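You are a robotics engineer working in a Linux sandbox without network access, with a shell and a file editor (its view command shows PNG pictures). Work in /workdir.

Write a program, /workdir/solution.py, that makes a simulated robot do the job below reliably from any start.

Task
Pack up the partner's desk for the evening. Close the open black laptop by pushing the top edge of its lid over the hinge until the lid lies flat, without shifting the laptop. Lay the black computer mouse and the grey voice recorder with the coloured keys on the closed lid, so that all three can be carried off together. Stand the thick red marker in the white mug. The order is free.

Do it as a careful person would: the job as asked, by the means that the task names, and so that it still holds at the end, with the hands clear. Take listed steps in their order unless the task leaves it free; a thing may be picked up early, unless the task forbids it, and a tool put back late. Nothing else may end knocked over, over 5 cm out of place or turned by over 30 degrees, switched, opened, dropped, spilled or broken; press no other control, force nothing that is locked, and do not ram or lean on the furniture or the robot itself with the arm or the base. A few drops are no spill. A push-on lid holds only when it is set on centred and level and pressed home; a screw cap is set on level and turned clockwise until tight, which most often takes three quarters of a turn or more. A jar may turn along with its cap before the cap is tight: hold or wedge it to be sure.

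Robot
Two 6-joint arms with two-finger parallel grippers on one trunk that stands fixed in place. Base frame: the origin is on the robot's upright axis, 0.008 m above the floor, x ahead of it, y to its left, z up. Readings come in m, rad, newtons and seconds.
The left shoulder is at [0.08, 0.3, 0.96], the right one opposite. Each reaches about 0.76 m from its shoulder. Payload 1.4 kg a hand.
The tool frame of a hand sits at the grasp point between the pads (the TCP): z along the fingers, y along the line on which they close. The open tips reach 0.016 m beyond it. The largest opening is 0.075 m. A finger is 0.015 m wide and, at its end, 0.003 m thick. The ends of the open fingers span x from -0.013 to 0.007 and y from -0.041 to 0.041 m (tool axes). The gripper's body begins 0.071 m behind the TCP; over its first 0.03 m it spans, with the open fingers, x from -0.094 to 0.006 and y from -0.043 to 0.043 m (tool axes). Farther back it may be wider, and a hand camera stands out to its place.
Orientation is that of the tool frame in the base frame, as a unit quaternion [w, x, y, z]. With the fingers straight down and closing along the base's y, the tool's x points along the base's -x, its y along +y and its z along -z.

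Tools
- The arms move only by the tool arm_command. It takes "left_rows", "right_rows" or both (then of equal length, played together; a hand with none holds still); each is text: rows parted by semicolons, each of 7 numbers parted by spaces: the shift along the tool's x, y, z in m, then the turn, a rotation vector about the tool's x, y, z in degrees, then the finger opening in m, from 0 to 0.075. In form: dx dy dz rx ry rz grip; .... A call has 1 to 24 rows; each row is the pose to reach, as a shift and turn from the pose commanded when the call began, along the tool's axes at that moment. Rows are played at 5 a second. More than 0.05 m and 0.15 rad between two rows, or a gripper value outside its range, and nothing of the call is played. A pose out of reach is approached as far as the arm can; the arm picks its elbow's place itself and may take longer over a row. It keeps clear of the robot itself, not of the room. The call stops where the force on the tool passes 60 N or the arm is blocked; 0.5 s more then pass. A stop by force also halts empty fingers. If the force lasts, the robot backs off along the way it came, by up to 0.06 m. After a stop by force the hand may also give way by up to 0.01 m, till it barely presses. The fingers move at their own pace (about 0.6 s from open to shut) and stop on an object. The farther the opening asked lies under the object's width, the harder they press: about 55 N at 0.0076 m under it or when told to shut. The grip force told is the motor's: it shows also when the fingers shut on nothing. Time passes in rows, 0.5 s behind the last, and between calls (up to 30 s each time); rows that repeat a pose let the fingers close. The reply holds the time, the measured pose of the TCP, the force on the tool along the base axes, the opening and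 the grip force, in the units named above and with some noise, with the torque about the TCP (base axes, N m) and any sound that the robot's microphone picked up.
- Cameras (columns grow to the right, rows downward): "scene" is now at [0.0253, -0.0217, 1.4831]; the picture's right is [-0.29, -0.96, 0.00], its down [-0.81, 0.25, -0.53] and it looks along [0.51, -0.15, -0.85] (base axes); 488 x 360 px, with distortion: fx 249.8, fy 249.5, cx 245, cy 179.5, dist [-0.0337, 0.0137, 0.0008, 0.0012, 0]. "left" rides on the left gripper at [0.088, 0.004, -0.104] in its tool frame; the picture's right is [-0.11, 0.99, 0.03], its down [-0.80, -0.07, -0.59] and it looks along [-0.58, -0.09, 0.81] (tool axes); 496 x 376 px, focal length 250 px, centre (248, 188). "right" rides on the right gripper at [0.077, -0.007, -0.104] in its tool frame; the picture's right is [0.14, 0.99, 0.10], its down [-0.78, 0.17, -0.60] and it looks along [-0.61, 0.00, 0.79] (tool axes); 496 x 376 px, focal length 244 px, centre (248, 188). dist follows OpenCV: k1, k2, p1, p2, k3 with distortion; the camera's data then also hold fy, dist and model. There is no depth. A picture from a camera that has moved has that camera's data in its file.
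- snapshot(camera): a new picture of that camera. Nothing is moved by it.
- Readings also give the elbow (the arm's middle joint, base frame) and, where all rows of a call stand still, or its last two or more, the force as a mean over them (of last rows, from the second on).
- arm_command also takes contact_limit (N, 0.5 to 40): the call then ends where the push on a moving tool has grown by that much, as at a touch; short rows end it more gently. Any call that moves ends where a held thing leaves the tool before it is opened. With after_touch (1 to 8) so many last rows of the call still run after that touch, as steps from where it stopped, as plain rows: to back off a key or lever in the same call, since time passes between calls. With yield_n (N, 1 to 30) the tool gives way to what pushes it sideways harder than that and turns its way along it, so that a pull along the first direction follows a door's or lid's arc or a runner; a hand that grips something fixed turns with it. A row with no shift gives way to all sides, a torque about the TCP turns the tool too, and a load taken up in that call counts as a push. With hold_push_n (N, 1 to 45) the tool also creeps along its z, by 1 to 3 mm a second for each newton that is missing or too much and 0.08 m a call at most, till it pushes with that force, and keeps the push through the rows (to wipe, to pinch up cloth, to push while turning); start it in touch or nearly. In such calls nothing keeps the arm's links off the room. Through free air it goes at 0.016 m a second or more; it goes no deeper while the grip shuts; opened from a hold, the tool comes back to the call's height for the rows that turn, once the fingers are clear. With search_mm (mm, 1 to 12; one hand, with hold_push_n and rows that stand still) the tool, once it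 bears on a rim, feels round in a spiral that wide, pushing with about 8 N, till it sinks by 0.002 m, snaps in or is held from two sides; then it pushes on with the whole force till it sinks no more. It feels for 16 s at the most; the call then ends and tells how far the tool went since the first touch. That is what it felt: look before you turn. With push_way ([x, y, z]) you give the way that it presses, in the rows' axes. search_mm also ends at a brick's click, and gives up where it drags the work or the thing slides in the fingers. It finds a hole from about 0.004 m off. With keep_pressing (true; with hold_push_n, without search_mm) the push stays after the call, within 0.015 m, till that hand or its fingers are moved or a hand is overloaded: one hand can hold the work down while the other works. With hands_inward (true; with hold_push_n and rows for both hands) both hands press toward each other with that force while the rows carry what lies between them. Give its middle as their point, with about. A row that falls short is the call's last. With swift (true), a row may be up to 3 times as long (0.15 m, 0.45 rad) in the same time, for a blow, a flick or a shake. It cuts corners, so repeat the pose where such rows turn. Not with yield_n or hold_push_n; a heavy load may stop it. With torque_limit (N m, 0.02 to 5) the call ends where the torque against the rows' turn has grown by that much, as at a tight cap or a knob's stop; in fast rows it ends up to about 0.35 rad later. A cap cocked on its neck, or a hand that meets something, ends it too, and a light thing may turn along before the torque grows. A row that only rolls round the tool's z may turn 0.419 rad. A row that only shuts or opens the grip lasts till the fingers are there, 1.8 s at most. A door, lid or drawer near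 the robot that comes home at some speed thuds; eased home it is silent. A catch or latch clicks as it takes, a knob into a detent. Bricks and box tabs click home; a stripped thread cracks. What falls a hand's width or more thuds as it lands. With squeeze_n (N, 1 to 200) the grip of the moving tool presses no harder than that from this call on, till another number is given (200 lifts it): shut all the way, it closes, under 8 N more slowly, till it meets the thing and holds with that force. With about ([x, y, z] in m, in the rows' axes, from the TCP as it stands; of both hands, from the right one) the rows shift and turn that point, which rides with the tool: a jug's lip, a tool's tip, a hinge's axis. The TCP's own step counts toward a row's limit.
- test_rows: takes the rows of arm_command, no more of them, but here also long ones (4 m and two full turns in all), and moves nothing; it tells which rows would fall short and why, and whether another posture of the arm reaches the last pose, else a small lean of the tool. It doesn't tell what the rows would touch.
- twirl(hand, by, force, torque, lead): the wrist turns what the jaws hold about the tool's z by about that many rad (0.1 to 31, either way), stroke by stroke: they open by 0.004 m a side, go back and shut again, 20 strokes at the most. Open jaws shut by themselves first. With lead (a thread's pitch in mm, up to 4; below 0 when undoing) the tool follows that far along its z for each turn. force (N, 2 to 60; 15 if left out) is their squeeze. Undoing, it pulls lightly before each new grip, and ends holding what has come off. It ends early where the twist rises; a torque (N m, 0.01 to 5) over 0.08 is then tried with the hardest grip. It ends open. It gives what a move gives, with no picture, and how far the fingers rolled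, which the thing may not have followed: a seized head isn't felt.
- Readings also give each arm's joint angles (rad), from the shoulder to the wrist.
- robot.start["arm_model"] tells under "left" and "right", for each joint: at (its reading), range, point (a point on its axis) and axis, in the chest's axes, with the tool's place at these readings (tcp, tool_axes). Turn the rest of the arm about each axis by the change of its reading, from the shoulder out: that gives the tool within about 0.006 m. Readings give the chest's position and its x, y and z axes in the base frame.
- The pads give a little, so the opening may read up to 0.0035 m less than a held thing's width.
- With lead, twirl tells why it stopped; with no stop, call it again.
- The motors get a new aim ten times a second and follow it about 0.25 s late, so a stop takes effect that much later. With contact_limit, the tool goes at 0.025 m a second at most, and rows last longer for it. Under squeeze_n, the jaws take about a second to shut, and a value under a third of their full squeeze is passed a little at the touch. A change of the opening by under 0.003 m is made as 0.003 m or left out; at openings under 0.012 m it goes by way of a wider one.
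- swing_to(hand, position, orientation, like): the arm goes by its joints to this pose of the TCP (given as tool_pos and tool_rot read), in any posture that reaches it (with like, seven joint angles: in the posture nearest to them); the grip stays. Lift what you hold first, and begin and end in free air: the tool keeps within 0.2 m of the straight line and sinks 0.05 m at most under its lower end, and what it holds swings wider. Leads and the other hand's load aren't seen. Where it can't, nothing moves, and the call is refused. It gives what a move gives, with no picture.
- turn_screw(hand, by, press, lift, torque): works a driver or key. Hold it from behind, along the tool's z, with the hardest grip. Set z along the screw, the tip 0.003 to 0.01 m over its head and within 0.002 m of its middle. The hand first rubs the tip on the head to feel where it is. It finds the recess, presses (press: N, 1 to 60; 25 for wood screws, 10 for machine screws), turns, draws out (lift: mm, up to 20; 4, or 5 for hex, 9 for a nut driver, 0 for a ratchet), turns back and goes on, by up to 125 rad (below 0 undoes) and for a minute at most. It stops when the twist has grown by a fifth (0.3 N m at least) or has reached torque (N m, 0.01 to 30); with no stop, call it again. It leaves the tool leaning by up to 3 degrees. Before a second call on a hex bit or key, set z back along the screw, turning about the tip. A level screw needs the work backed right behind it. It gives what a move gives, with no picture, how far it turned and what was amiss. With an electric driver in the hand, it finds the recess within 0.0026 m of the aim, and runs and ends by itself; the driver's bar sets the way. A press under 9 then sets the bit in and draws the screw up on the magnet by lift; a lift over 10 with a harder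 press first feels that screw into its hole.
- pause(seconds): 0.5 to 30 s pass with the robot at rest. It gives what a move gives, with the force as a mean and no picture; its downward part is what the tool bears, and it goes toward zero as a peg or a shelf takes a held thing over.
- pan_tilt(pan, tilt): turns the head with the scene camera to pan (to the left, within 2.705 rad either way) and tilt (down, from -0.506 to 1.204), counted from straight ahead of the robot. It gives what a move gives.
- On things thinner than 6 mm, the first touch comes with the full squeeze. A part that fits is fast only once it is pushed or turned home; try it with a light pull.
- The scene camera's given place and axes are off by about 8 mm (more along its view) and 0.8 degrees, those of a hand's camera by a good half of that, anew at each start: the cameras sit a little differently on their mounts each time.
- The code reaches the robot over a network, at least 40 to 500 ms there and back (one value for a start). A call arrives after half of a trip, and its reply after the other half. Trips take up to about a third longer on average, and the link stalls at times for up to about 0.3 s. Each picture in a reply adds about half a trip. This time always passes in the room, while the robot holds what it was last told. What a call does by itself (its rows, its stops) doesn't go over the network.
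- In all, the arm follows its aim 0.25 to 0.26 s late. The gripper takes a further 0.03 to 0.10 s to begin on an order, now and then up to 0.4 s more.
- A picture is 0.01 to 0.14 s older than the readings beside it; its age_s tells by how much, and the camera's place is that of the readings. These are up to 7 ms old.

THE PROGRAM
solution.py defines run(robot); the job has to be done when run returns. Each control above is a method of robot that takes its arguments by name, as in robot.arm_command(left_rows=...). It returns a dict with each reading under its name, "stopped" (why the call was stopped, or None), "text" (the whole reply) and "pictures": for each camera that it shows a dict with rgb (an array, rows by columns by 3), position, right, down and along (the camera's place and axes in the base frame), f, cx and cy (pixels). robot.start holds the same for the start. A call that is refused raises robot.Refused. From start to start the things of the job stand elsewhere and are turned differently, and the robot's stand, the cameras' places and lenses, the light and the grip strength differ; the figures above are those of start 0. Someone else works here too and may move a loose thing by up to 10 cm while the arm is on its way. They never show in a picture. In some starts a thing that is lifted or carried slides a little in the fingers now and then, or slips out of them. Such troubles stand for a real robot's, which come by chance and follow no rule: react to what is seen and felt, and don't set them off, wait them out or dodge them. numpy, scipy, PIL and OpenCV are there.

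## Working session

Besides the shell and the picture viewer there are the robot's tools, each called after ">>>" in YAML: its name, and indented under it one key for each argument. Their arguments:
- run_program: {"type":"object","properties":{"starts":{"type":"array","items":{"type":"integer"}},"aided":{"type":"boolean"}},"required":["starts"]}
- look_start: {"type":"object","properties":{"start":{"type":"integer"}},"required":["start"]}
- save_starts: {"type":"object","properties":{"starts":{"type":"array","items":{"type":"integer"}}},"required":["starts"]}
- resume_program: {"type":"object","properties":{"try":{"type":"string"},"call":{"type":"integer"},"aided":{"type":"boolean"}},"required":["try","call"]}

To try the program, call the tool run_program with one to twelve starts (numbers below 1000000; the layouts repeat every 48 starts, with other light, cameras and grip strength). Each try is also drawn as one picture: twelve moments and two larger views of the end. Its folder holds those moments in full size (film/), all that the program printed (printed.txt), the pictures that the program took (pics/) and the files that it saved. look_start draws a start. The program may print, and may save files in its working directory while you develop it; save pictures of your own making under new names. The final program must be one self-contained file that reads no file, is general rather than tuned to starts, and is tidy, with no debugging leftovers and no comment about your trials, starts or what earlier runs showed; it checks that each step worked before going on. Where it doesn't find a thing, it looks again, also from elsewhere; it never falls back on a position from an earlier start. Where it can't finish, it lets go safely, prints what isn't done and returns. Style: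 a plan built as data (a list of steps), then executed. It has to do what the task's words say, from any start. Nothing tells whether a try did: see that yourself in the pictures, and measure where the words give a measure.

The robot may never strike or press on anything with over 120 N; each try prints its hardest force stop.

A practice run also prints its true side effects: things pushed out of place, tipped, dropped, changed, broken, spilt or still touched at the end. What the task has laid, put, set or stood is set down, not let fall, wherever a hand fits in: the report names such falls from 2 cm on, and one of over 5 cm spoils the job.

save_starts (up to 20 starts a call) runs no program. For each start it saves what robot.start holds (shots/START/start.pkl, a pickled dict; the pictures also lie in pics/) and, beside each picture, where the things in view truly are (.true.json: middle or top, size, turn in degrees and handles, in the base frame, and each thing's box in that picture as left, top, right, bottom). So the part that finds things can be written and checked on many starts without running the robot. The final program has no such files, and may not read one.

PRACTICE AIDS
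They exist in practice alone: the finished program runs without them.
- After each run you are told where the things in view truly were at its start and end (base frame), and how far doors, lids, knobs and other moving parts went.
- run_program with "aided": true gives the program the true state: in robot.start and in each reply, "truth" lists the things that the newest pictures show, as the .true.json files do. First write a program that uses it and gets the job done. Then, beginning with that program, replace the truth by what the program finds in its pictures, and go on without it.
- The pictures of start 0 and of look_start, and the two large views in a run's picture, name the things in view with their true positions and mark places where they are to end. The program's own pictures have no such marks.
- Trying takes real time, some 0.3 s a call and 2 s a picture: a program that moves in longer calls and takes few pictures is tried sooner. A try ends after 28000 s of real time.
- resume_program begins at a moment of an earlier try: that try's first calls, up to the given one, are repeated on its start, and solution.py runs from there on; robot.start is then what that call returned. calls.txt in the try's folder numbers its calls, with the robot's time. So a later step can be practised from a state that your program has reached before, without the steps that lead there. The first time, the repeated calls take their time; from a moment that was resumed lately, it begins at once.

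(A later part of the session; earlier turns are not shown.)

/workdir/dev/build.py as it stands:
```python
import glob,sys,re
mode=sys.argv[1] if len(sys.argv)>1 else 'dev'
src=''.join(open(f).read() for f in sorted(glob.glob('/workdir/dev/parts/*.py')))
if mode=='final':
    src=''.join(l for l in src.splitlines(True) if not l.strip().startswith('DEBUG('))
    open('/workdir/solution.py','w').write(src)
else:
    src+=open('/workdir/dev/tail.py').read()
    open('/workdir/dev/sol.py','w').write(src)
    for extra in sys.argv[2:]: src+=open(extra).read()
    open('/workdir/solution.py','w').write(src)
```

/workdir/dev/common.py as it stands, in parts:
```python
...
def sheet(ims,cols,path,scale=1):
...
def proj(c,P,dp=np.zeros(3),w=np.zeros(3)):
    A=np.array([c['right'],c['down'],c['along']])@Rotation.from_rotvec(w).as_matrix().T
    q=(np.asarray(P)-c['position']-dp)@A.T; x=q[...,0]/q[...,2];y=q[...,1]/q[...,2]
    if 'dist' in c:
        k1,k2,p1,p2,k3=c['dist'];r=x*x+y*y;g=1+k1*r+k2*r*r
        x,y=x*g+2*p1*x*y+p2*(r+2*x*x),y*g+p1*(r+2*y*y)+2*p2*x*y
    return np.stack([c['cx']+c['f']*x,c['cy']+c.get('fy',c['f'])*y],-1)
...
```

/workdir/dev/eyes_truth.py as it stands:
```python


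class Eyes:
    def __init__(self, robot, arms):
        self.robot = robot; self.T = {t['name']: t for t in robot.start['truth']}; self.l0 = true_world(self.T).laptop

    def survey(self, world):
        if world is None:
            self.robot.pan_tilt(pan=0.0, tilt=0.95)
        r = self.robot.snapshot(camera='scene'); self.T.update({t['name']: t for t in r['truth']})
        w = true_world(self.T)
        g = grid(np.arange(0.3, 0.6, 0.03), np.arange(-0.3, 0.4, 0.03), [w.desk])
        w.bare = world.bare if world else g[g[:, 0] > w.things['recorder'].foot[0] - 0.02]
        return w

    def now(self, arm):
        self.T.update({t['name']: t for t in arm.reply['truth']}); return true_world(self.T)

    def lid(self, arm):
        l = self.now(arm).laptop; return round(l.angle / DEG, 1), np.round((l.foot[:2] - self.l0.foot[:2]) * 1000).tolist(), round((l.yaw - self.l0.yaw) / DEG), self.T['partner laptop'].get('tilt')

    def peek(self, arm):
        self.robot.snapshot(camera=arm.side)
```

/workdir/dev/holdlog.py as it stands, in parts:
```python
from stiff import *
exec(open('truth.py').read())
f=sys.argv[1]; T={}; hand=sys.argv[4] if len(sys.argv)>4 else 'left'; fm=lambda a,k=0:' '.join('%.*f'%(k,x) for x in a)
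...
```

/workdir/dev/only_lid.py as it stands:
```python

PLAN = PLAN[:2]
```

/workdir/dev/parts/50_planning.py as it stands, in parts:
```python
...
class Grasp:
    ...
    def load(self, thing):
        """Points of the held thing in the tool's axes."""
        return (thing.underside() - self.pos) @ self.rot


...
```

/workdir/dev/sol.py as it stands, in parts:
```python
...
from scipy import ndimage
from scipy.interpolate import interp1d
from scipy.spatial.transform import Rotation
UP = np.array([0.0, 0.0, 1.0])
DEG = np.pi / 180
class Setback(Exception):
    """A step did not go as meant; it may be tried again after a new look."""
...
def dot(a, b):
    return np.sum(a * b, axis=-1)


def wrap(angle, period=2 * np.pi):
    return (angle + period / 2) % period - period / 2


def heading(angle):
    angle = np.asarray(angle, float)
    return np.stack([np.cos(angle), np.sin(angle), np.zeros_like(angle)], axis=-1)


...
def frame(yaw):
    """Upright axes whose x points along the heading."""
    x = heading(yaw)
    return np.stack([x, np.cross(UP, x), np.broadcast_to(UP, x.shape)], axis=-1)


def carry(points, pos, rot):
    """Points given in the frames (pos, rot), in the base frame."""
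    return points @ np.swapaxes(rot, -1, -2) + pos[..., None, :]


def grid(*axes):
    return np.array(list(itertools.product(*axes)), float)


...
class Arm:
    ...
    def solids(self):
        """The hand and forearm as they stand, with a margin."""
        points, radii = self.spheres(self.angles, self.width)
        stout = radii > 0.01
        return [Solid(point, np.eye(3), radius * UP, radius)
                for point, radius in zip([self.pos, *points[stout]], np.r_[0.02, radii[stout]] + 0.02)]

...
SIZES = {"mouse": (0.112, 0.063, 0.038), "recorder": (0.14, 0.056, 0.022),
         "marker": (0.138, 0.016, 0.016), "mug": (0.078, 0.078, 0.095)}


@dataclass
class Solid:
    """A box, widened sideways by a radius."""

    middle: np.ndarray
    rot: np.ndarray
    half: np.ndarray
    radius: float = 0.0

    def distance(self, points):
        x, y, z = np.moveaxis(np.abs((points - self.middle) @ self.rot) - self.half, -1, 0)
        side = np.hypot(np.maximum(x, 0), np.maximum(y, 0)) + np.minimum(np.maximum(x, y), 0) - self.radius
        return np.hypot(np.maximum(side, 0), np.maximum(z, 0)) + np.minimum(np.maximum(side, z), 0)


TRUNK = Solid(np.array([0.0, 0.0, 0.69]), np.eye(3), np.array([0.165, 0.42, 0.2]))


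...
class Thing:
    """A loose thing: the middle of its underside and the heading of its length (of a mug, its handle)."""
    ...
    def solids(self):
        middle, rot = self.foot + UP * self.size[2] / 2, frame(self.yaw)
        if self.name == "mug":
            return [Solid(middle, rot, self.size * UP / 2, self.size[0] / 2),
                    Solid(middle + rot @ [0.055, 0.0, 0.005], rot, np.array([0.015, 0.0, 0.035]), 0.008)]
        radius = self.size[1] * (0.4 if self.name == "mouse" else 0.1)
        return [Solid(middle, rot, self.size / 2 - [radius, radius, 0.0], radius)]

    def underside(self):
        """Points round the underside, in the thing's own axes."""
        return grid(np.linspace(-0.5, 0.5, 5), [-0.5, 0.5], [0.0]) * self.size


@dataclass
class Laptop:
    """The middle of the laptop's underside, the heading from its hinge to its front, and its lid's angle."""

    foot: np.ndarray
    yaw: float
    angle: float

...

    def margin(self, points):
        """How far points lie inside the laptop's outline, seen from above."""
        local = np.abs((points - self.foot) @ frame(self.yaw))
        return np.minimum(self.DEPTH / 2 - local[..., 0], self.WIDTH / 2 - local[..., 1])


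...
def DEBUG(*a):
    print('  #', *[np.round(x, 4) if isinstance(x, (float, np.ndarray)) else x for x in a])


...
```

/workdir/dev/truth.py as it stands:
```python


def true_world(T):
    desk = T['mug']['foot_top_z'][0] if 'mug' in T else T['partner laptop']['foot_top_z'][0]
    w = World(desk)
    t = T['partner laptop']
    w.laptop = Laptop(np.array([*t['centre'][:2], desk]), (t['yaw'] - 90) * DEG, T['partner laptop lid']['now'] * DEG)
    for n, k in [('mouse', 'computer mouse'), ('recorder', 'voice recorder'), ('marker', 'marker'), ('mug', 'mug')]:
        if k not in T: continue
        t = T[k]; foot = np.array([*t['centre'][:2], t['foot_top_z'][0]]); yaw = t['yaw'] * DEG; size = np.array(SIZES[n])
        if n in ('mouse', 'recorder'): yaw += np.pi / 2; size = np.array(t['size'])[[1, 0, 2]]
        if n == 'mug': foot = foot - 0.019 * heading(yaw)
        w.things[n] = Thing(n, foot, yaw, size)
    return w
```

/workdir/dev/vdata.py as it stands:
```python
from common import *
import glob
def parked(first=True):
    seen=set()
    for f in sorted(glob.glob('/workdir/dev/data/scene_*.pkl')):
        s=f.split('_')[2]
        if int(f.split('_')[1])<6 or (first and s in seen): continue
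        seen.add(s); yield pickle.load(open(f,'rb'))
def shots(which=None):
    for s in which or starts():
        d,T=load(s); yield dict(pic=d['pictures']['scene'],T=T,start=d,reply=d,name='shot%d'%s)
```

View /tmp/a.png

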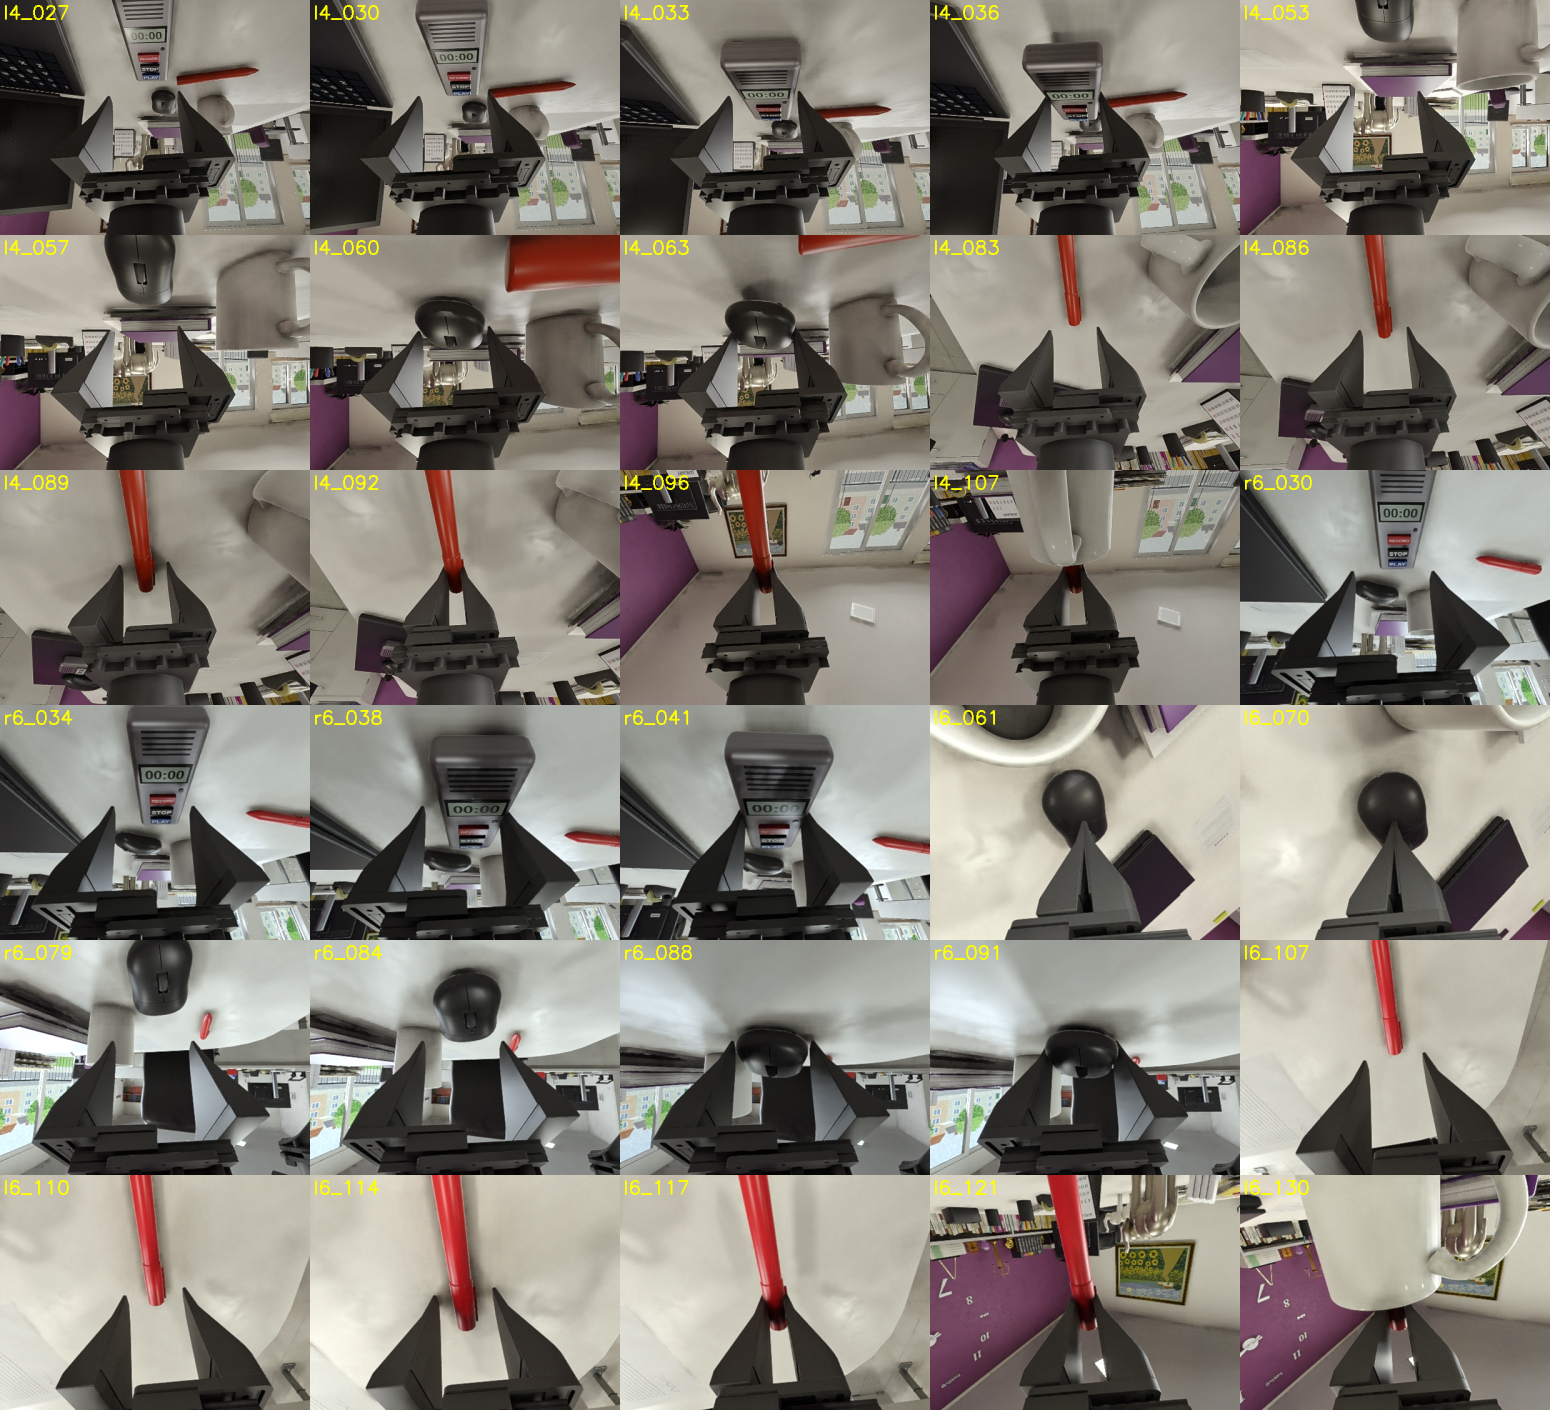

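```bash
cd /workdir/dev && python3 - <<'EOF'
from vdata import *
ims=[]
ds=list(parked())+[pickle.load(open(f,'rb')) for f in [sorted(glob.glob('data/scene_%s_*'%k))[i] for k,i in [('006_start6',-1),('006_start4',-1),('006_start2',-1),('022_start15',1),('022_start9',1),('019_start8',1),('023_start19',-1),('022_start9',-1),('019_start33',1)]]]
for d in ds:
    c=d['pic']; T=d['T']; m=proj(c,np.array(T['partner laptop']['centre'])+[0,0,0.08]).astype(int); k=c['f']/250
    im=cv2.getRectSubPix(c['rgb'],(int(210*k),int(190*k)),(float(m[0]),float(m[1]))); ims.append(cv2.resize(im,(260,236),interpolation=cv2.INTER_CUBIC))
sheet(ims,6,'/tmp/a.png')
EOF
```

```text
(no output)
```

View /tmp/a.png

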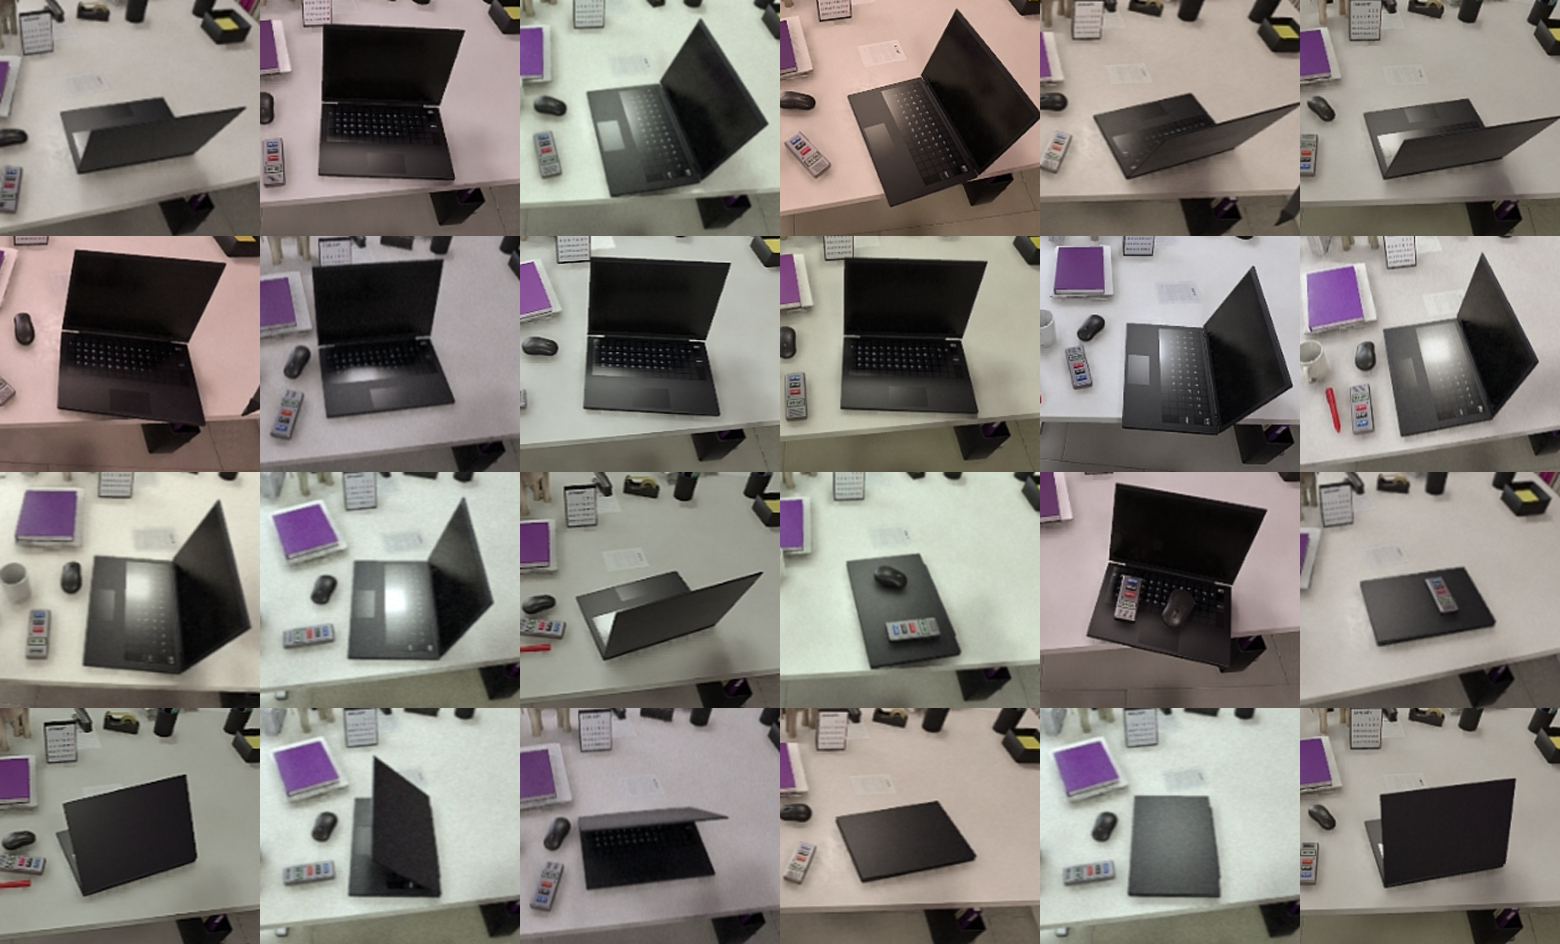

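```bash
cd /workdir/dev && python3 - <<'EOF'
from vdata import *
d=next(parked()); T=d['T']
for k in T:
    if 'recorder' in k or k in('marker','mug','computer mouse','court diary','paper stack','mobile phone'): print({a:b for a,b in T[k].items() if a in('name','centre','size','yaw','foot_top_z')})
print({k:(v if k!='rgb' else v.shape) for k,v in d['pic'].items()})
from sol import frame,DEG
for d in shots(range(0,36,6)):
    T=d['T']; r=T['voice recorder']
    print([np.round((np.array(T[k]['centre'])-r['centre'])@frame(r['yaw']*DEG+np.pi/2),4).tolist() for k in ('voice recorder record key','voice recorder play key') if k in T], T['marker']['size'],T['mug']['size'],T['partner laptop']['size'],r['size'])
EOF
```

```text
{'name': 'computer mouse', 'centre': [0.642, 0.13, 0.775], 'size': [0.064, 0.113, 0.037], 'yaw': -171.0, 'foot_top_z': [0.756, 0.794]}
{'name': 'voice recorder', 'centre': [0.464, 0.117, 0.767], 'size': [0.056, 0.14, 0.022], 'yaw': 85.0, 'foot_top_z': [0.756, 0.778]}
{'name': 'marker', 'centre': [0.509, 0.232, 0.765], 'size': [0.138, 0.015, 0.018], 'yaw': -73.0, 'foot_top_z': [0.756, 0.774]}
{'name': 'mug', 'centre': [0.605, 0.26, 0.804], 'size': [0.116, 0.078, 0.095], 'yaw': 138.0, 'foot_top_z': [0.756, 0.851]}
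{'name': 'voice recorder record key', 'centre': [0.468, 0.117, 0.78]}
{'name': 'voice recorder stop key', 'centre': [0.49, 0.115, 0.78]}
{'name': 'voice recorder play key', 'centre': [0.512, 0.113, 0.78]}
{'position': array([ 0.0328, -0.0001,  1.4877]), 'right': array([-0.0005, -1.    ,  0.    ]), 'down': array([-0.814 ,  0.0004, -0.5809]), 'along': array([ 0.5809, -0.0003, -0.814 ]), 'f': 202.2, 'cx': 239.5, 'cy': 178.3, 'fy': 202.7, 'dist': array([-0.0779,  0.019 , -0.0002,  0.0006,  0.    ]), 'model': 'radial', 'age_s': 0.048, 'rgb': (360, 488, 3)}
[[-0.0039, 0.0009, 0.013], [-0.0483, -0.0001, 0.013]] [0.138, 0.015, 0.018] [0.116, 0.078, 0.095] [0.36, 0.245, 0.015] [0.056, 0.14, 0.022]
[[-0.0039, 0.001, 0.013], [-0.0473, 0.0005, 0.013]] [0.138, 0.015, 0.018] [0.116, 0.078, 0.095] [0.36, 0.245, 0.015] [0.056, 0.14, 0.022]
[[-0.0042, -0.0008, 0.013], [-0.0483, -0.0, 0.013]] [0.138, 0.015, 0.018] [0.116, 0.078, 0.095] [0.36, 0.245, 0.015] [0.056, 0.14, 0.022]
[[-0.0039, 0.0008, 0.013], [-0.0481, -0.0, 0.013]] [0.138, 0.015, 0.018] [0.116, 0.078, 0.095] [0.36, 0.245, 0.015] [0.056, 0.14, 0.022]
[[-0.0044, 0.0005, 0.012], [-0.0487, -0.0007, 0.012]] [0.138, 0.015, 0.018] [0.116, 0.078, 0.095] [0.36, 0.245, 0.015] [0.056, 0.14, 0.022]
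[[-0.0044, -0.0005, 0.013]] [0.138, 0.015, 0.018] [0.116, 0.078, 0.095] [0.36, 0.245, 0.015] [0.056, 0.14, 0.022]
```

```bash
cd /workdir/dev && python3 - <<'EOF'
p='parts/30_world.py'; s=open(p).read()
s=s.replace('''        return np.hypot(np.maximum(side, 0), np.maximum(z, 0)) + np.minimum(np.maximum(side, z), 0)
''','''        return np.hypot(np.maximum(side, 0), np.maximum(z, 0)) + np.minimum(np.maximum(side, z), 0)

    def corners(self):
        return carry(CUBE * self.half, self.middle, self.rot)
''')
s=s.replace('''"mug": (0.078, 0.078, 0.095)}
''','''"mug": (0.078, 0.078, 0.095)}
CUBE = grid([-1, 1], [-1, 1], [-1, 1])
CIRCLE = heading(np.arange(24) * np.pi / 12)
DOME = np.vstack([np.sign(CIRCLE) * np.abs(CIRCLE) ** 0.8 * width / 2 + level * UP
                  for level, width in ((0.0, 0.85), (0.25, 1.0), (0.55, 0.9), (0.8, 0.65), (1.0, 0.2))])
ROD = np.vstack([CIRCLE[::2, ::-1] * width / 2 + [along, 0.0, 0.5]
                 for along, width in ((-0.5, 0.6), (-0.42, 1.0), (0.42, 1.0), (0.5, 0.6))])
KEY = CUBE * [0.056, 0.28, 0.09] + 1.09 * UP
# The convex patches of colour by which each thing is known, in shares of its size.
PATCHES = {"mouse": {"dark": DOME}, "marker": {"red": ROD},
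           "recorder": {"red": KEY - [0.03, 0.0, 0.0], "blue": KEY - [0.343, 0.0, 0.0]}}
''')
s=s.replace('''        return grid(np.linspace(-0.5, 0.5, 5), [-0.5, 0.5], [0.0]) * self.size
''','''        return grid(np.linspace(-0.5, 0.5, 5), [-0.5, 0.5], [0.0]) * self.size

    def patches(self):
        return {colour: [carry(points * self.size, self.foot, frame(self.yaw))]
                for colour, points in PATCHES[self.name].items()}

    def varied(self, change):
        """The thing shifted, turned and grown."""
        return Thing(self.name, self.foot + change[:3], self.yaw + change[3], self.size * (1 + change[4]))
''')
s=s.replace('''    def margin(self, points):''','''    def patches(self):
        return {"dark": [solid.corners() for solid in self.solids()]}

    def varied(self, change):
        """The laptop shifted, turned and opened."""
        return Laptop(self.foot + change[:3], self.yaw + change[3], abs(self.angle + change[4]))

    def margin(self, points):''')
open(p,'w').write(s)
p='parts/10_geometry.py'; s=open(p).read()
s=s.replace('''    x = heading(yaw)
    return np.stack([x, np.cross(UP, x), np.broadcast_to(UP, x.shape)], axis=-1)''','''    cos, sin = np.cos(yaw)[..., None, None], np.sin(yaw)[..., None, None]
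    return cos * np.diag(1 - UP) + sin * [[0, -1, 0], [1, 0, 0], [0, 0, 0]] + np.diag(UP)''')
open(p,'w').write(s)
EOF
cat > parts/40_vision.py <<'EOF'


# ---------------------------------------------------------------- seeing


def ramp(value, low, high):
    return np.clip((value - low) / (high - low), 0, 1)


class View:
    """A picture with its camera; its colours are scaled so that the desk top, seen at the given points, is white."""

    def __init__(self, picture, desk_points, zoom):
        self.origin = np.array(picture["position"], float)
        self.axes = np.array([picture[name] for name in ("right", "down", "along")], float)
        self.focus = zoom * np.array([picture["f"], picture.get("fy", picture["f"])])
        self.centre = zoom * np.array([picture["cx"], picture["cy"]]) - 0.5
        self.distortion = picture.get("dist", np.zeros(5))
        rgb = cv2.resize(picture["rgb"].astype(np.float32), None, fx=zoom, fy=zoom)
        self.extent = np.array(rgb.shape[1::-1])
        colours = self.sample(rgb, desk_points[self.shows(desk_points)])
        if len(colours) < 20:
            raise Setback("the desk is not in view")
        ranked = colours[np.argsort(colours.sum(axis=1))]
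        rgb /= np.maximum(np.median(ranked[len(ranked) // 2:], axis=0), 1)
        red, green, blue = np.moveaxis(rgb, -1, 0)
        self.light, self.tint = rgb.mean(axis=-1), np.ptp(rgb, axis=-1)
        self.colours = {"dark": ramp(rgb.max(axis=-1), 0.82, 0.32),
                        "red": ramp((red - np.maximum(green, blue)) / (red + 0.2), 0.08, 0.4),
                        "blue": ramp(np.minimum(blue - red, 4 * (green - red)) / (blue + 0.2), 0.06, 0.35)}
        self.contrasts = {}

    def project(self, points):
        local = (points - self.origin) @ self.axes.T
        flat = np.clip(local[..., :2] / np.maximum(local[..., 2:], 0.005), -3, 3)
        k1, k2, p1, p2, k3 = self.distortion
        square, skew = dot(flat, flat)[..., None], np.array([p2, p1])
        swell = 1 + square * (k1 + square * (k2 + square * k3)) + 2 * (flat @ skew)[..., None]
        return self.centre + self.focus * (flat * swell + square * skew)

    def shows(self, points):
        pixels = self.project(points)
        return ((pixels >= 0) & (pixels <= self.extent - 1)).all(axis=-1)

    def sample(self, image, points):
        pixels = np.clip(np.rint(self.project(points)).astype(int), 0, self.extent - 1)
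        return image[pixels[..., 1], pixels[..., 0]]

    def scale(self, point):
        """Pixels for each metre at the point."""
        return self.focus[0] / max(dot(point - self.origin, self.axes[2]), 0.05)

    def mask(self, parts, border=0):
        """The window of the picture that convex parts appear in, and their mask within it."""
        hulls = [cv2.convexHull(np.int32(16 * self.project(points)))[:, 0] for points in parts]
        corners = np.vstack(hulls) // 16
        low = np.clip(corners.min(axis=0) - border, 0, self.extent - 1)
        high = np.clip(corners.max(axis=0) + border + 2, low + 1, self.extent)
        mask = np.zeros((high - low)[::-1], np.float32)
        for hull in hulls:
            cv2.fillConvexPoly(mask, hull - 16 * low.astype(np.int32), 1.0, shift=4)
        return np.s_[low[1]:high[1], low[0]:high[0]], mask

    def contrast(self, colour, blur):
        if (colour, blur) not in self.contrasts:
            self.contrasts[colour, blur] = self.colours[colour] - cv2.GaussianBlur(self.colours[colour], (0, 0), blur)
        return self.contrasts[colour, blur]

    def evidence(self, thing, blur):
        """For each patch of the thing, how much its colour stands out along its outline."""
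        masks = {colour: self.mask(parts) for colour, parts in thing.patches().items()}
        return np.array([np.vdot(self.contrast(colour, blur)[window], mask) for colour, (window, mask) in masks.items()])

    def quality(self, thing, blur):
        """The weakest patch's evidence, as a share of what a perfect picture would give."""
        masks = [self.mask(parts, 3 * blur)[1] for parts in thing.patches().values()]
        ideal = [np.vdot(mask - cv2.GaussianBlur(mask, (0, 0), blur), mask) for mask in masks]
        return (self.evidence(thing, blur) / np.maximum(ideal, 1))[np.array(ideal) >= 0.2 * max(ideal)].min()

    def fit(self, guess, doubts, blurs):
        """Varies a guess, by about the given doubts, until its outline fits; gives the thing and the quality."""
        free = np.diag(doubts)[np.nonzero(doubts)]
        change = np.zeros(len(free))
        for blur in blurs:
            def misfit(trial):
                return 0.1 * blur ** 2 * dot(trial, trial) - self.evidence(guess.varied(trial @ free), blur).sum()
            simplex = change + np.eye(len(free) + 1, len(free), -1) * blur / blurs[0]
            change = minimize(misfit, change, method="Nelder-Mead",
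                              options={"initial_simplex": simplex, "xatol": 0.02, "fatol": np.inf, "maxfev": 250}).x
        thing = guess.varied(change @ free)
        return thing, self.quality(thing, blurs[-1])

    def best_fit(self, guesses, doubts, blurs, count=3):
        ranked = sorted(guesses, key=lambda guess: -self.evidence(guess, blurs[0]).min())
        fits = [self.fit(guess, doubts, blurs) for guess in ranked[:count]]
        return max(fits, key=lambda fit: fit[1], default=(None, 0.0))


CELL = 0.004


def desk_map(height):
    """A grid of points at a height, over all that lies ahead of the robot and near enough to be worked on."""
    return np.stack(np.broadcast_arrays(np.arange(0.24, 0.92, CELL)[:, None], np.arange(-0.7, 0.7, CELL), height), axis=-1)


def peaks(scores, points, least, count):
    tops = (scores == ndimage.maximum_filter(scores, 9)) & (scores > least)
    return points[tops][np.argsort(-scores[tops])[:count]]


def find_laptop(view, desk, known):
    """Fits the laptop's outline where it was last seen, or else wherever the picture is dark."""
    if known:
        guesses = [replace(known, angle=angle) for angle in np.radians(np.arange(0, 121, 6))]
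        laptop, quality = view.best_fit(guesses, [0.01, 0.01, 0.0, 0.04, 0.1], [12, 4], 2)
        if quality > 0.45:
            return laptop
    points = desk_map(desk)
    dark = ndimage.gaussian_filter(view.sample(view.colours["dark"], points), 0.05 / CELL)
    guesses = [Laptop(foot, yaw, angle) for foot in points[::10, ::10][dark[::10, ::10] > 0.55]
               for yaw, angle in grid(np.arange(18) * np.pi / 9, [60 * DEG, 100 * DEG])]
    laptop, quality = view.best_fit(guesses, [0.03, 0.03, 0.0, 0.2, 0.3], [24, 10, 4], 6)
    DEBUG('laptop', quality, len(guesses))
    return laptop if quality > 0.4 else None


def find_thing(view, name, height, allowed):
    """Fits a coloured thing round the blobs of its colour, where the test allowed() holds; gives it and its quality."""
    size = np.array(SIZES[name])
    colour, patch = list(PATCHES[name].items())[-1]
    middle = (patch.min(axis=0) + patch.max(axis=0)) / 2 * size
    points = desk_map(height + middle[2])
    blobs, spread = view.sample(view.colours[colour], points), np.ptp(patch * size, axis=0).max() / 4 / CELL
    blobs = ndimage.gaussian_filter(blobs, spread) - ndimage.gaussian_filter(blobs, 2 * spread)
    blur = max(round(0.6 * spread * CELL * view.scale(points.mean(axis=(0, 1)))), 5)
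    fits = [view.best_fit([Thing(name, spot - frame(yaw) @ middle, yaw, size) for yaw in np.arange(30) * np.pi / 15],
                          [0.01, 0.01, 0.0, 0.15, 0.04 * (name == "mouse")], [blur, 4], 1)
            for spot in peaks(blobs * allowed(points), points, 0.02, 5)]
    DEBUG(name, np.array(sorted(q for _, q in fits)[::-1]))
    return max(fits, key=lambda fit: fit[1], default=(None, 0.0))


def find_mug(view, desk):
    """Finds the mug by its light rim round a shaded opening."""
    size = np.array(SIZES["mug"])
    points = desk_map(desk + size[2])
    light = np.log(cv2.GaussianBlur(view.light, (0, 0), 1.0) + 0.05)

    def rim_score(middles):
        rim, wall, well = (middles[..., None, :] + CIRCLE * (size[0] / 2 - inset) for inset in (0.002, 0.009, 0.02))
        steps = np.clip(view.sample(light, rim) - view.sample(light, wall), -0.3, 0.3)
        plain = (view.sample(view.light, well) > 0.38) & (view.sample(view.tint, well) < 0.15)
        return (np.tanh(steps / 0.08) + steps).mean(axis=-1) * plain.mean(axis=-1)

    spots = peaks(rim_score(points), points, 0.3, 6)[:, None] + grid(*[np.linspace(-CELL, CELL, 9)] * 2, [0.0])
    scores = rim_score(spots)
    DEBUG('mug', scores.max(axis=1, initial=0))
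    if scores.max(initial=0.0) < 0.5:
        return None
    return Thing("mug", spots.reshape(-1, 3)[scores.argmax()] - size * UP, 0.0, size)
EOF
sed -i 's/^from scipy.interpolate import interp1d/&\nfrom scipy.optimize import minimize/' parts/10_geometry.py
python3 build.py dev truth.py eyes_truth.py only_lid.py
cat > vt1.py <<'EOF'
from vdata import *
import sol,time,sys
from sol import *
exec(open('truth.py').read())
out=[]
sol.DEBUG=lambda *a: out.append('('+' '.join('%.2f'%x for x in np.hstack(a[1:])[:2])+')')
f=lambda v:'%d,%d'%tuple(np.round(v[:2]*1000))
for d in (parked() if len(sys.argv)<2 else shots()):
    w=true_world(d['T']); t=time.time(); out.clear()
    v=View(d['pic'],desk_map(w.desk)[30:140:3,50:-50:3].reshape(-1,3),2)
    L=find_laptop(v,w.desk,None)
    out.append('L '+(f(L.foot-w.laptop.foot)+' %.1f %.1f'%(wrap(L.yaw-w.laptop.yaw)/DEG,(L.angle-w.laptop.angle)/DEG) if L else 'none')+' |')
    for n in ('mouse','recorder','marker'):
        th,q=find_thing(v,n,w.desk,lambda p:w.laptop.margin(p)<0); tt=w.things[n]
        out.append((f(th.foot-tt.foot)+' %.0f'%(wrap(th.yaw-tt.yaw,np.pi)/DEG)+(' s%.2f'%(th.size[1]/tt.size[1]) if n=='mouse' else '') if th else 'none')+' |')
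    m=find_mug(v,w.desk); out.append(f(m.foot-w.things['mug'].foot) if m else 'none')
    print(d['name'][4:].split('_')[0].replace('start',''),'%.0fs'%(time.time()-t),*out,flush=True)
EOF
python3 vt1.py
```

```text
2 2s (0.58 6408.00) L 16,1 1.1 0.9 | (0.61 0.37) 12,3 2 s0.98 | (0.19) 11,-1 5 | (0.62) 10,-4 2 | (1.01 0.90) -236,-140
4 2s (0.63 6300.00) L -9,8 -0.2 -2.0 | (0.65 0.28) -11,8 -1 s0.96 | (0.30) -10,11 -2 | (0.70) -8,7 0 | (1.17 1.02) -7,11
6 2s (0.51 6012.00) L 6,15 -0.4 -2.9 | (0.57 0.24) 10,19 -4 s0.92 | (0.19) 10,14 8 | (0.68 0.09) 8,21 1 | (1.14 1.09) 5,18
10 2s (0.65 6732.00) L 2,-7 -1.2 1.1 | (0.53 0.29) 8,-4 -0 s1.07 | (0.32) 5,-2 1 | (0.70) 3,4 1 | (1.27 1.02) 6,2
19 2s (0.63 5364.00) L 14,-8 0.7 1.0 | (0.58 0.36) 25,-3 6 s1.00 | (0.09 0.00) 16,-4 8 | (0.63) 19,7 0 | (1.24 0.89) 20,1
33 2s (0.60 4284.00) L 2,-21 -0.7 1.0 | (0.60 0.31) 12,-16 -4 s1.06 | (0.27) 7,-16 -8 | (0.65 0.11) 13,-15 -1 | (1.16 1.00) 13,-12
3 2s (0.68 6948.00) L -11,-15 0.6 1.0 | (0.57 0.29) -12,-11 -2 s1.07 | (0.18 0.02) -14,-9 -9 | (0.66 0.13) -13,-14 1 | (1.21 1.01) -12,-8
8 2s (0.61 5040.00) L -6,14 -0.8 -2.0 | (0.48 0.26) -4,9 -1 s1.05 | (0.26 0.00) -4,13 -3 | (0.53 0.10) -11,-1 1 | (1.16 0.91) -3,14
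16 2s (0.61 4932.00) L -6,-12 0.5 -3.4 | (0.60 0.28) -10,-12 0 s0.94 | (0.42) -8,-12 1 | (0.68) -4,-17 -1 | (1.26 0.79) -10,-12
52 2s (0.69 6552.00) L 0,-2 0.1 -0.2 | (0.58 0.24) -3,-2 -5 s0.96 | (0.25) 0,-2 5 | (0.67) 0,-5 0 | (1.25 1.10) -1,2
0 2s (0.54 8424.00) L -6,-9 -0.6 -1.5 | (0.66 0.25) -3,-9 1 s1.01 | (0.36) -3,-9 -2 | (0.69 0.09) 2,-4 0 | (1.24 0.96) -5,-9
1 2s (0.35 3312.00) L none | (0.48 0.25) 4,-881 15 s1.02 | (0.35) 3,-8 2 | (0.68) 9,-11 1 | (1.25 0.95) -4,-15
7 2s (0.58 3924.00) L -4,-19 -1.5 -1.4 | (0.65 0.26) -6,-19 -1 s0.99 | (0.31) -4,-14 -1 | (0.58) -14,-17 0 | (1.29 1.05) 0,-17
9 2s (0.30 4032.00) L none | (0.69 0.23) 4,-12 1 s0.94 | (0.23) 2,-13 6 | (0.56 0.09) 2,-15 2 | (1.26 0.91) 1,-14
15 1s (0.53 2592.00) L -6,9 1.4 1.3 | (0.47 0.35) -20,6 27 s1.02 | (0.31) -11,9 4 | (0.69) -10,4 2 | (1.23 0.89) -10,11
```

```bash
cd /workdir/dev && python3 - <<'EOF'
p='parts/40_vision.py'; s=open(p).read()
a=s.index("    def quality("); b=s.index("    def best_fit(")
s=s[:a]+'''    def ideal(self, thing, blur):
        """The evidence that a perfect picture would give."""
        masks = [self.mask(parts, 3 * blur)[1] for parts in thing.patches().values()]
        ideals = np.array([np.vdot(mask - cv2.GaussianBlur(mask, (0, 0), blur), mask) for mask in masks])
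        return np.maximum(ideals, 0.2 * ideals.max() + 1)

    def fit(self, guess, doubts, blurs):
        """Varies a guess, by about the given doubts, until its outline fits; gives it and how well each patch does."""
        free = np.diag(doubts)[np.nonzero(doubts)]
        change = np.zeros(len(free))
        for blur in blurs:
            ideal = self.ideal(guess.varied(change @ free), blur)

            def misfit(trial):
                return 0.003 * dot(trial, trial) - np.mean(self.evidence(guess.varied(trial @ free), blur) / ideal)

            simplex = change + np.eye(len(free) + 1, len(free), -1) * blur / blurs[0]
            change = minimize(misfit, change, method="Nelder-Mead",
                              options={"initial_simplex": simplex, "xatol": 0.02, "fatol": np.inf, "maxfev": 250}).x
        thing = guess.varied(change @ free)
        return thing, self.evidence(thing, blur) / ideal

    def blank(self, solids):
        """Takes solids that are accounted for out of the search for dark things."""
        window, mask = self.mask([replace(solid, half=solid.half + 0.004).corners() for solid in solids])
        self.colours["dark"][window] *= 1 - mask
        self.contrasts = {}

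'''+s[b:]
s=s.replace('''        return max(fits, key=lambda fit: fit[1], default=(None, 0.0))


CELL''','''        return max(((thing, qualities.min()) for thing, qualities in fits), key=lambda fit: fit[1], default=(None, 0.0))


CELL''')
s=s.replace("dark[::10, ::10] > 0.55]","dark[::10, ::10] > 0.4]")
s=s.replace('''[0.01, 0.01, 0.0, 0.15, 0.04 * (name == "mouse")], [blur, 4], 1)''','''[0.012, 0.012, 0.0, 0.2, 0.1 * (name == "mouse")], [blur, 4, 3], 1)''')
s=s.replace('''    DEBUG(name, np''','''    fits = [(thing, quality - 2 * max(abs(thing.size[0] / size[0] - 1) - 0.1, 0)) for thing, quality in fits]
    DEBUG(name, np''')
s=s.replace("def find_mug(view, desk):","def find_mug(view, desk, DBG=[]):").replace("    DEBUG('mug'","    DBG[:]=spots[:,40]\n    DEBUG('mug'")
open(p,'w').write(s)
p='parts/30_world.py'; s=open(p).read()
s=s.replace("carry(CUBE * self.half, self.middle, self.rot)","carry(CUBE * (self.half + self.radius * (1 - UP)), self.middle, self.rot)")
open(p,'w').write(s)
s=open('vt1.py').read()
s=s.replace("for n in ('mouse','recorder','marker'):","if L: v.blank(L.solids())\n    for n in ('recorder','mouse','marker'):").replace("        out.append((f(th","        if th and n=='recorder': v.blank(th.solids())\n        out.append((f(th")
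s=s.replace("m=find_mug(v,w.desk);","D=[]; m=find_mug(v,w.desk,D); ims+=[np.clip(v.sample(v.light,p+grid(*[np.linspace(0.07,-0.07,100)]*2,[0]).reshape(100,100,3))*200,0,255).astype(np.uint8) for p in D[:4]];").replace("out=[]","out=[];ims=[]")
s+="sheet(ims,16,'/tmp/a.png')\n"
open('vt1.py','w').write(s)
EOF
python3 build.py dev truth.py eyes_truth.py only_lid.py; python3 vt1.py
```

```text
2 2s (0.58 8100.00) L 17,0 1.0 1.0 | (0.17) 10,-4 5 | (0.54 0.30) 12,4 -2 s0.99 | (0.55) 9,-2 1 | (1.01 0.90) -236,-140
4 3s (0.63 8244.00) L -9,8 -0.3 -1.8 | (0.26) -10,9 1 | (0.60 0.44) -8,9 0 s1.00 | (0.64) -8,9 0 | (1.17 1.02) -7,11
6 3s (0.51 7920.00) L 6,15 -0.3 -2.9 | (0.17) 9,15 -2 | (0.51 0.30) 10,19 -4 s0.92 | (0.61 0.07) 8,19 0 | (1.14 1.09) 5,18
10 3s (0.65 8028.00) L 2,-7 -1.1 1.0 | (0.28) 5,-2 1 | (0.48 0.28) 8,-3 -5 s1.11 | (0.64) 3,3 1 | (1.27 1.02) 6,2
19 3s (0.63 9000.00) L 14,-8 0.7 1.1 | (0.08 0.00) 16,-3 10 | (0.51 0.10) 25,-4 6 s1.02 | (0.57) 19,8 1 | (1.24 0.89) 20,1
33 2s (0.60 7344.00) L 1,-21 -0.6 0.9 | (0.23) 7,-14 -1 | (0.53 0.11) 10,-17 -6 s1.07 | (0.58 0.10) 12,-14 -0 | (1.16 1.00) 13,-12
3 3s (0.68 8604.00) L -11,-15 0.6 1.0 | (0.13 0.02) -13,-11 -3 | (0.51 0.25) -12,-11 -0 s1.07 | (0.59 0.12) -13,-14 1 | (1.21 1.01) -12,-8
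8 2s (0.61 7128.00) L -6,14 -0.8 -1.8 | (0.23 0.00) -5,12 -5 | (0.43 0.20) -2,10 1 s1.11 | (0.50 0.09) -7,5 0 | (1.16 0.91) -3,14
16 2s (0.61 7308.00) L -6,-12 0.5 -3.4 | (0.37) -6,-12 1 | (0.56 0.15) -10,-11 -2 s0.94 | (0.62) -4,-17 -1 | (1.26 0.79) -10,-12
52 3s (0.69 8208.00) L -1,-2 0.1 -0.3 | (0.22) 0,-1 -1 | (0.54 0.21) -1,0 -1 s1.00 | (0.59) -1,-2 1 | (1.25 1.10) -1,2
0 3s (0.54 10440.00) L -6,-9 -0.6 -1.6 | (0.31) -4,-7 1 | (0.60 0.12) -3,-9 4 s1.03 | (0.63 0.08) 2,-5 0 | (1.24 0.96) -5,-9
1 2s (0.54 5436.00) L 5,-12 -0.3 -3.2 | (0.30) 3,-8 2 | (0.52 0.27) -1,-12 -2 s0.93 | (0.61) 9,-11 1 | (1.25 0.95) -4,-15
7 2s (0.59 5976.00) L -3,-20 -1.2 -1.8 | (0.25) -4,-18 2 | (0.59 0.19) -6,-18 -2 s0.99 | (0.54) -7,-18 1 | (1.29 1.05) 0,-17
9 2s (0.30 6732.00) L none | (0.20) 5,-13 2 | (0.63 0.27) 5,-12 1 s0.94 | (0.49 0.08) 3,-9 2 | (1.26 0.91) 1,-14
15 2s (0.53 5904.00) L -6,9 1.3 1.2 | (0.28) -9,8 2 | (0.59 0.30) -10,10 -2 s0.95 | (0.63) -10,4 2 | (1.23 0.89) -10,11
```

View /tmp/a.png

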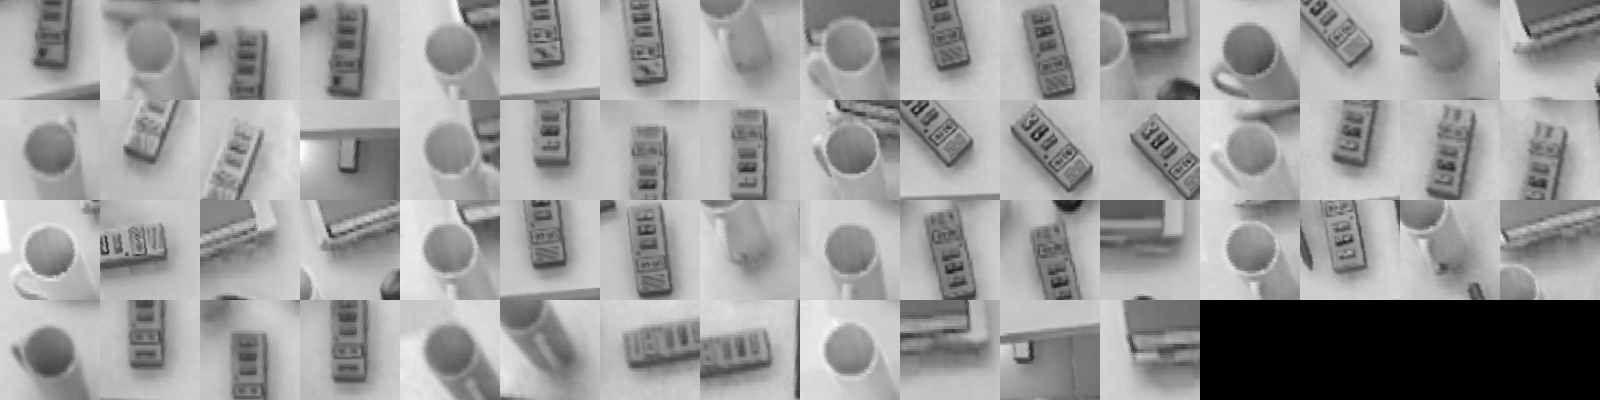

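```bash
cd /workdir/dev && cat > vt2.py <<'EOF'
from vdata import *
import sol,time,sys
from sol import *
exec(open('truth.py').read())
sol.DEBUG=lambda *a: None
def draw(im,v,th,col):
    for parts in th.patches().values():
        for p in parts: cv2.polylines(im,[cv2.convexHull(np.int32(v.project(p)))],True,col,1)
ims=[]
for d in list(parked())+list(shots()):
    if not any(a+'_' in d['name']+'_' for a in sys.argv[1:]): continue
    w=true_world(d['T'])
    v=View(d['pic'],desk_map(w.desk)[30:140:3,50:-50:3].reshape(-1,3),2)
    fits=[]; of=v.fit
    def fit(*a):
        r=of(*a); fits.append(r); return r
    v.fit=fit
    find_laptop(v,w.desk,None)
    im=np.dstack([np.uint8(255-200*v.colours['dark'])]*3)
    for th,q in fits: draw(im,v,th,(255,0,0))
    t,q=of(w.laptop,[0.01,0.01,0,0.04,0.1],[10,4]); draw(im,v,t,(0,255,0)); print(q,[round(q[0],2) for _,q in fits],v.evidence(t,24),[int(v.evidence(t,24)[0]) for t,_ in fits])
    ims.append(im[80:600,150:850])
sheet(ims,2,'/tmp/a.png')
EOF
python3 vt2.py start9
```

```text
[0.6] [np.float32(0.3), np.float32(0.3), np.float32(0.3), np.float32(0.22), np.float32(0.21), np.float32(0.3)] [4715.913] [2592, 2575, 2586, 2115, 2415, 2589]
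```

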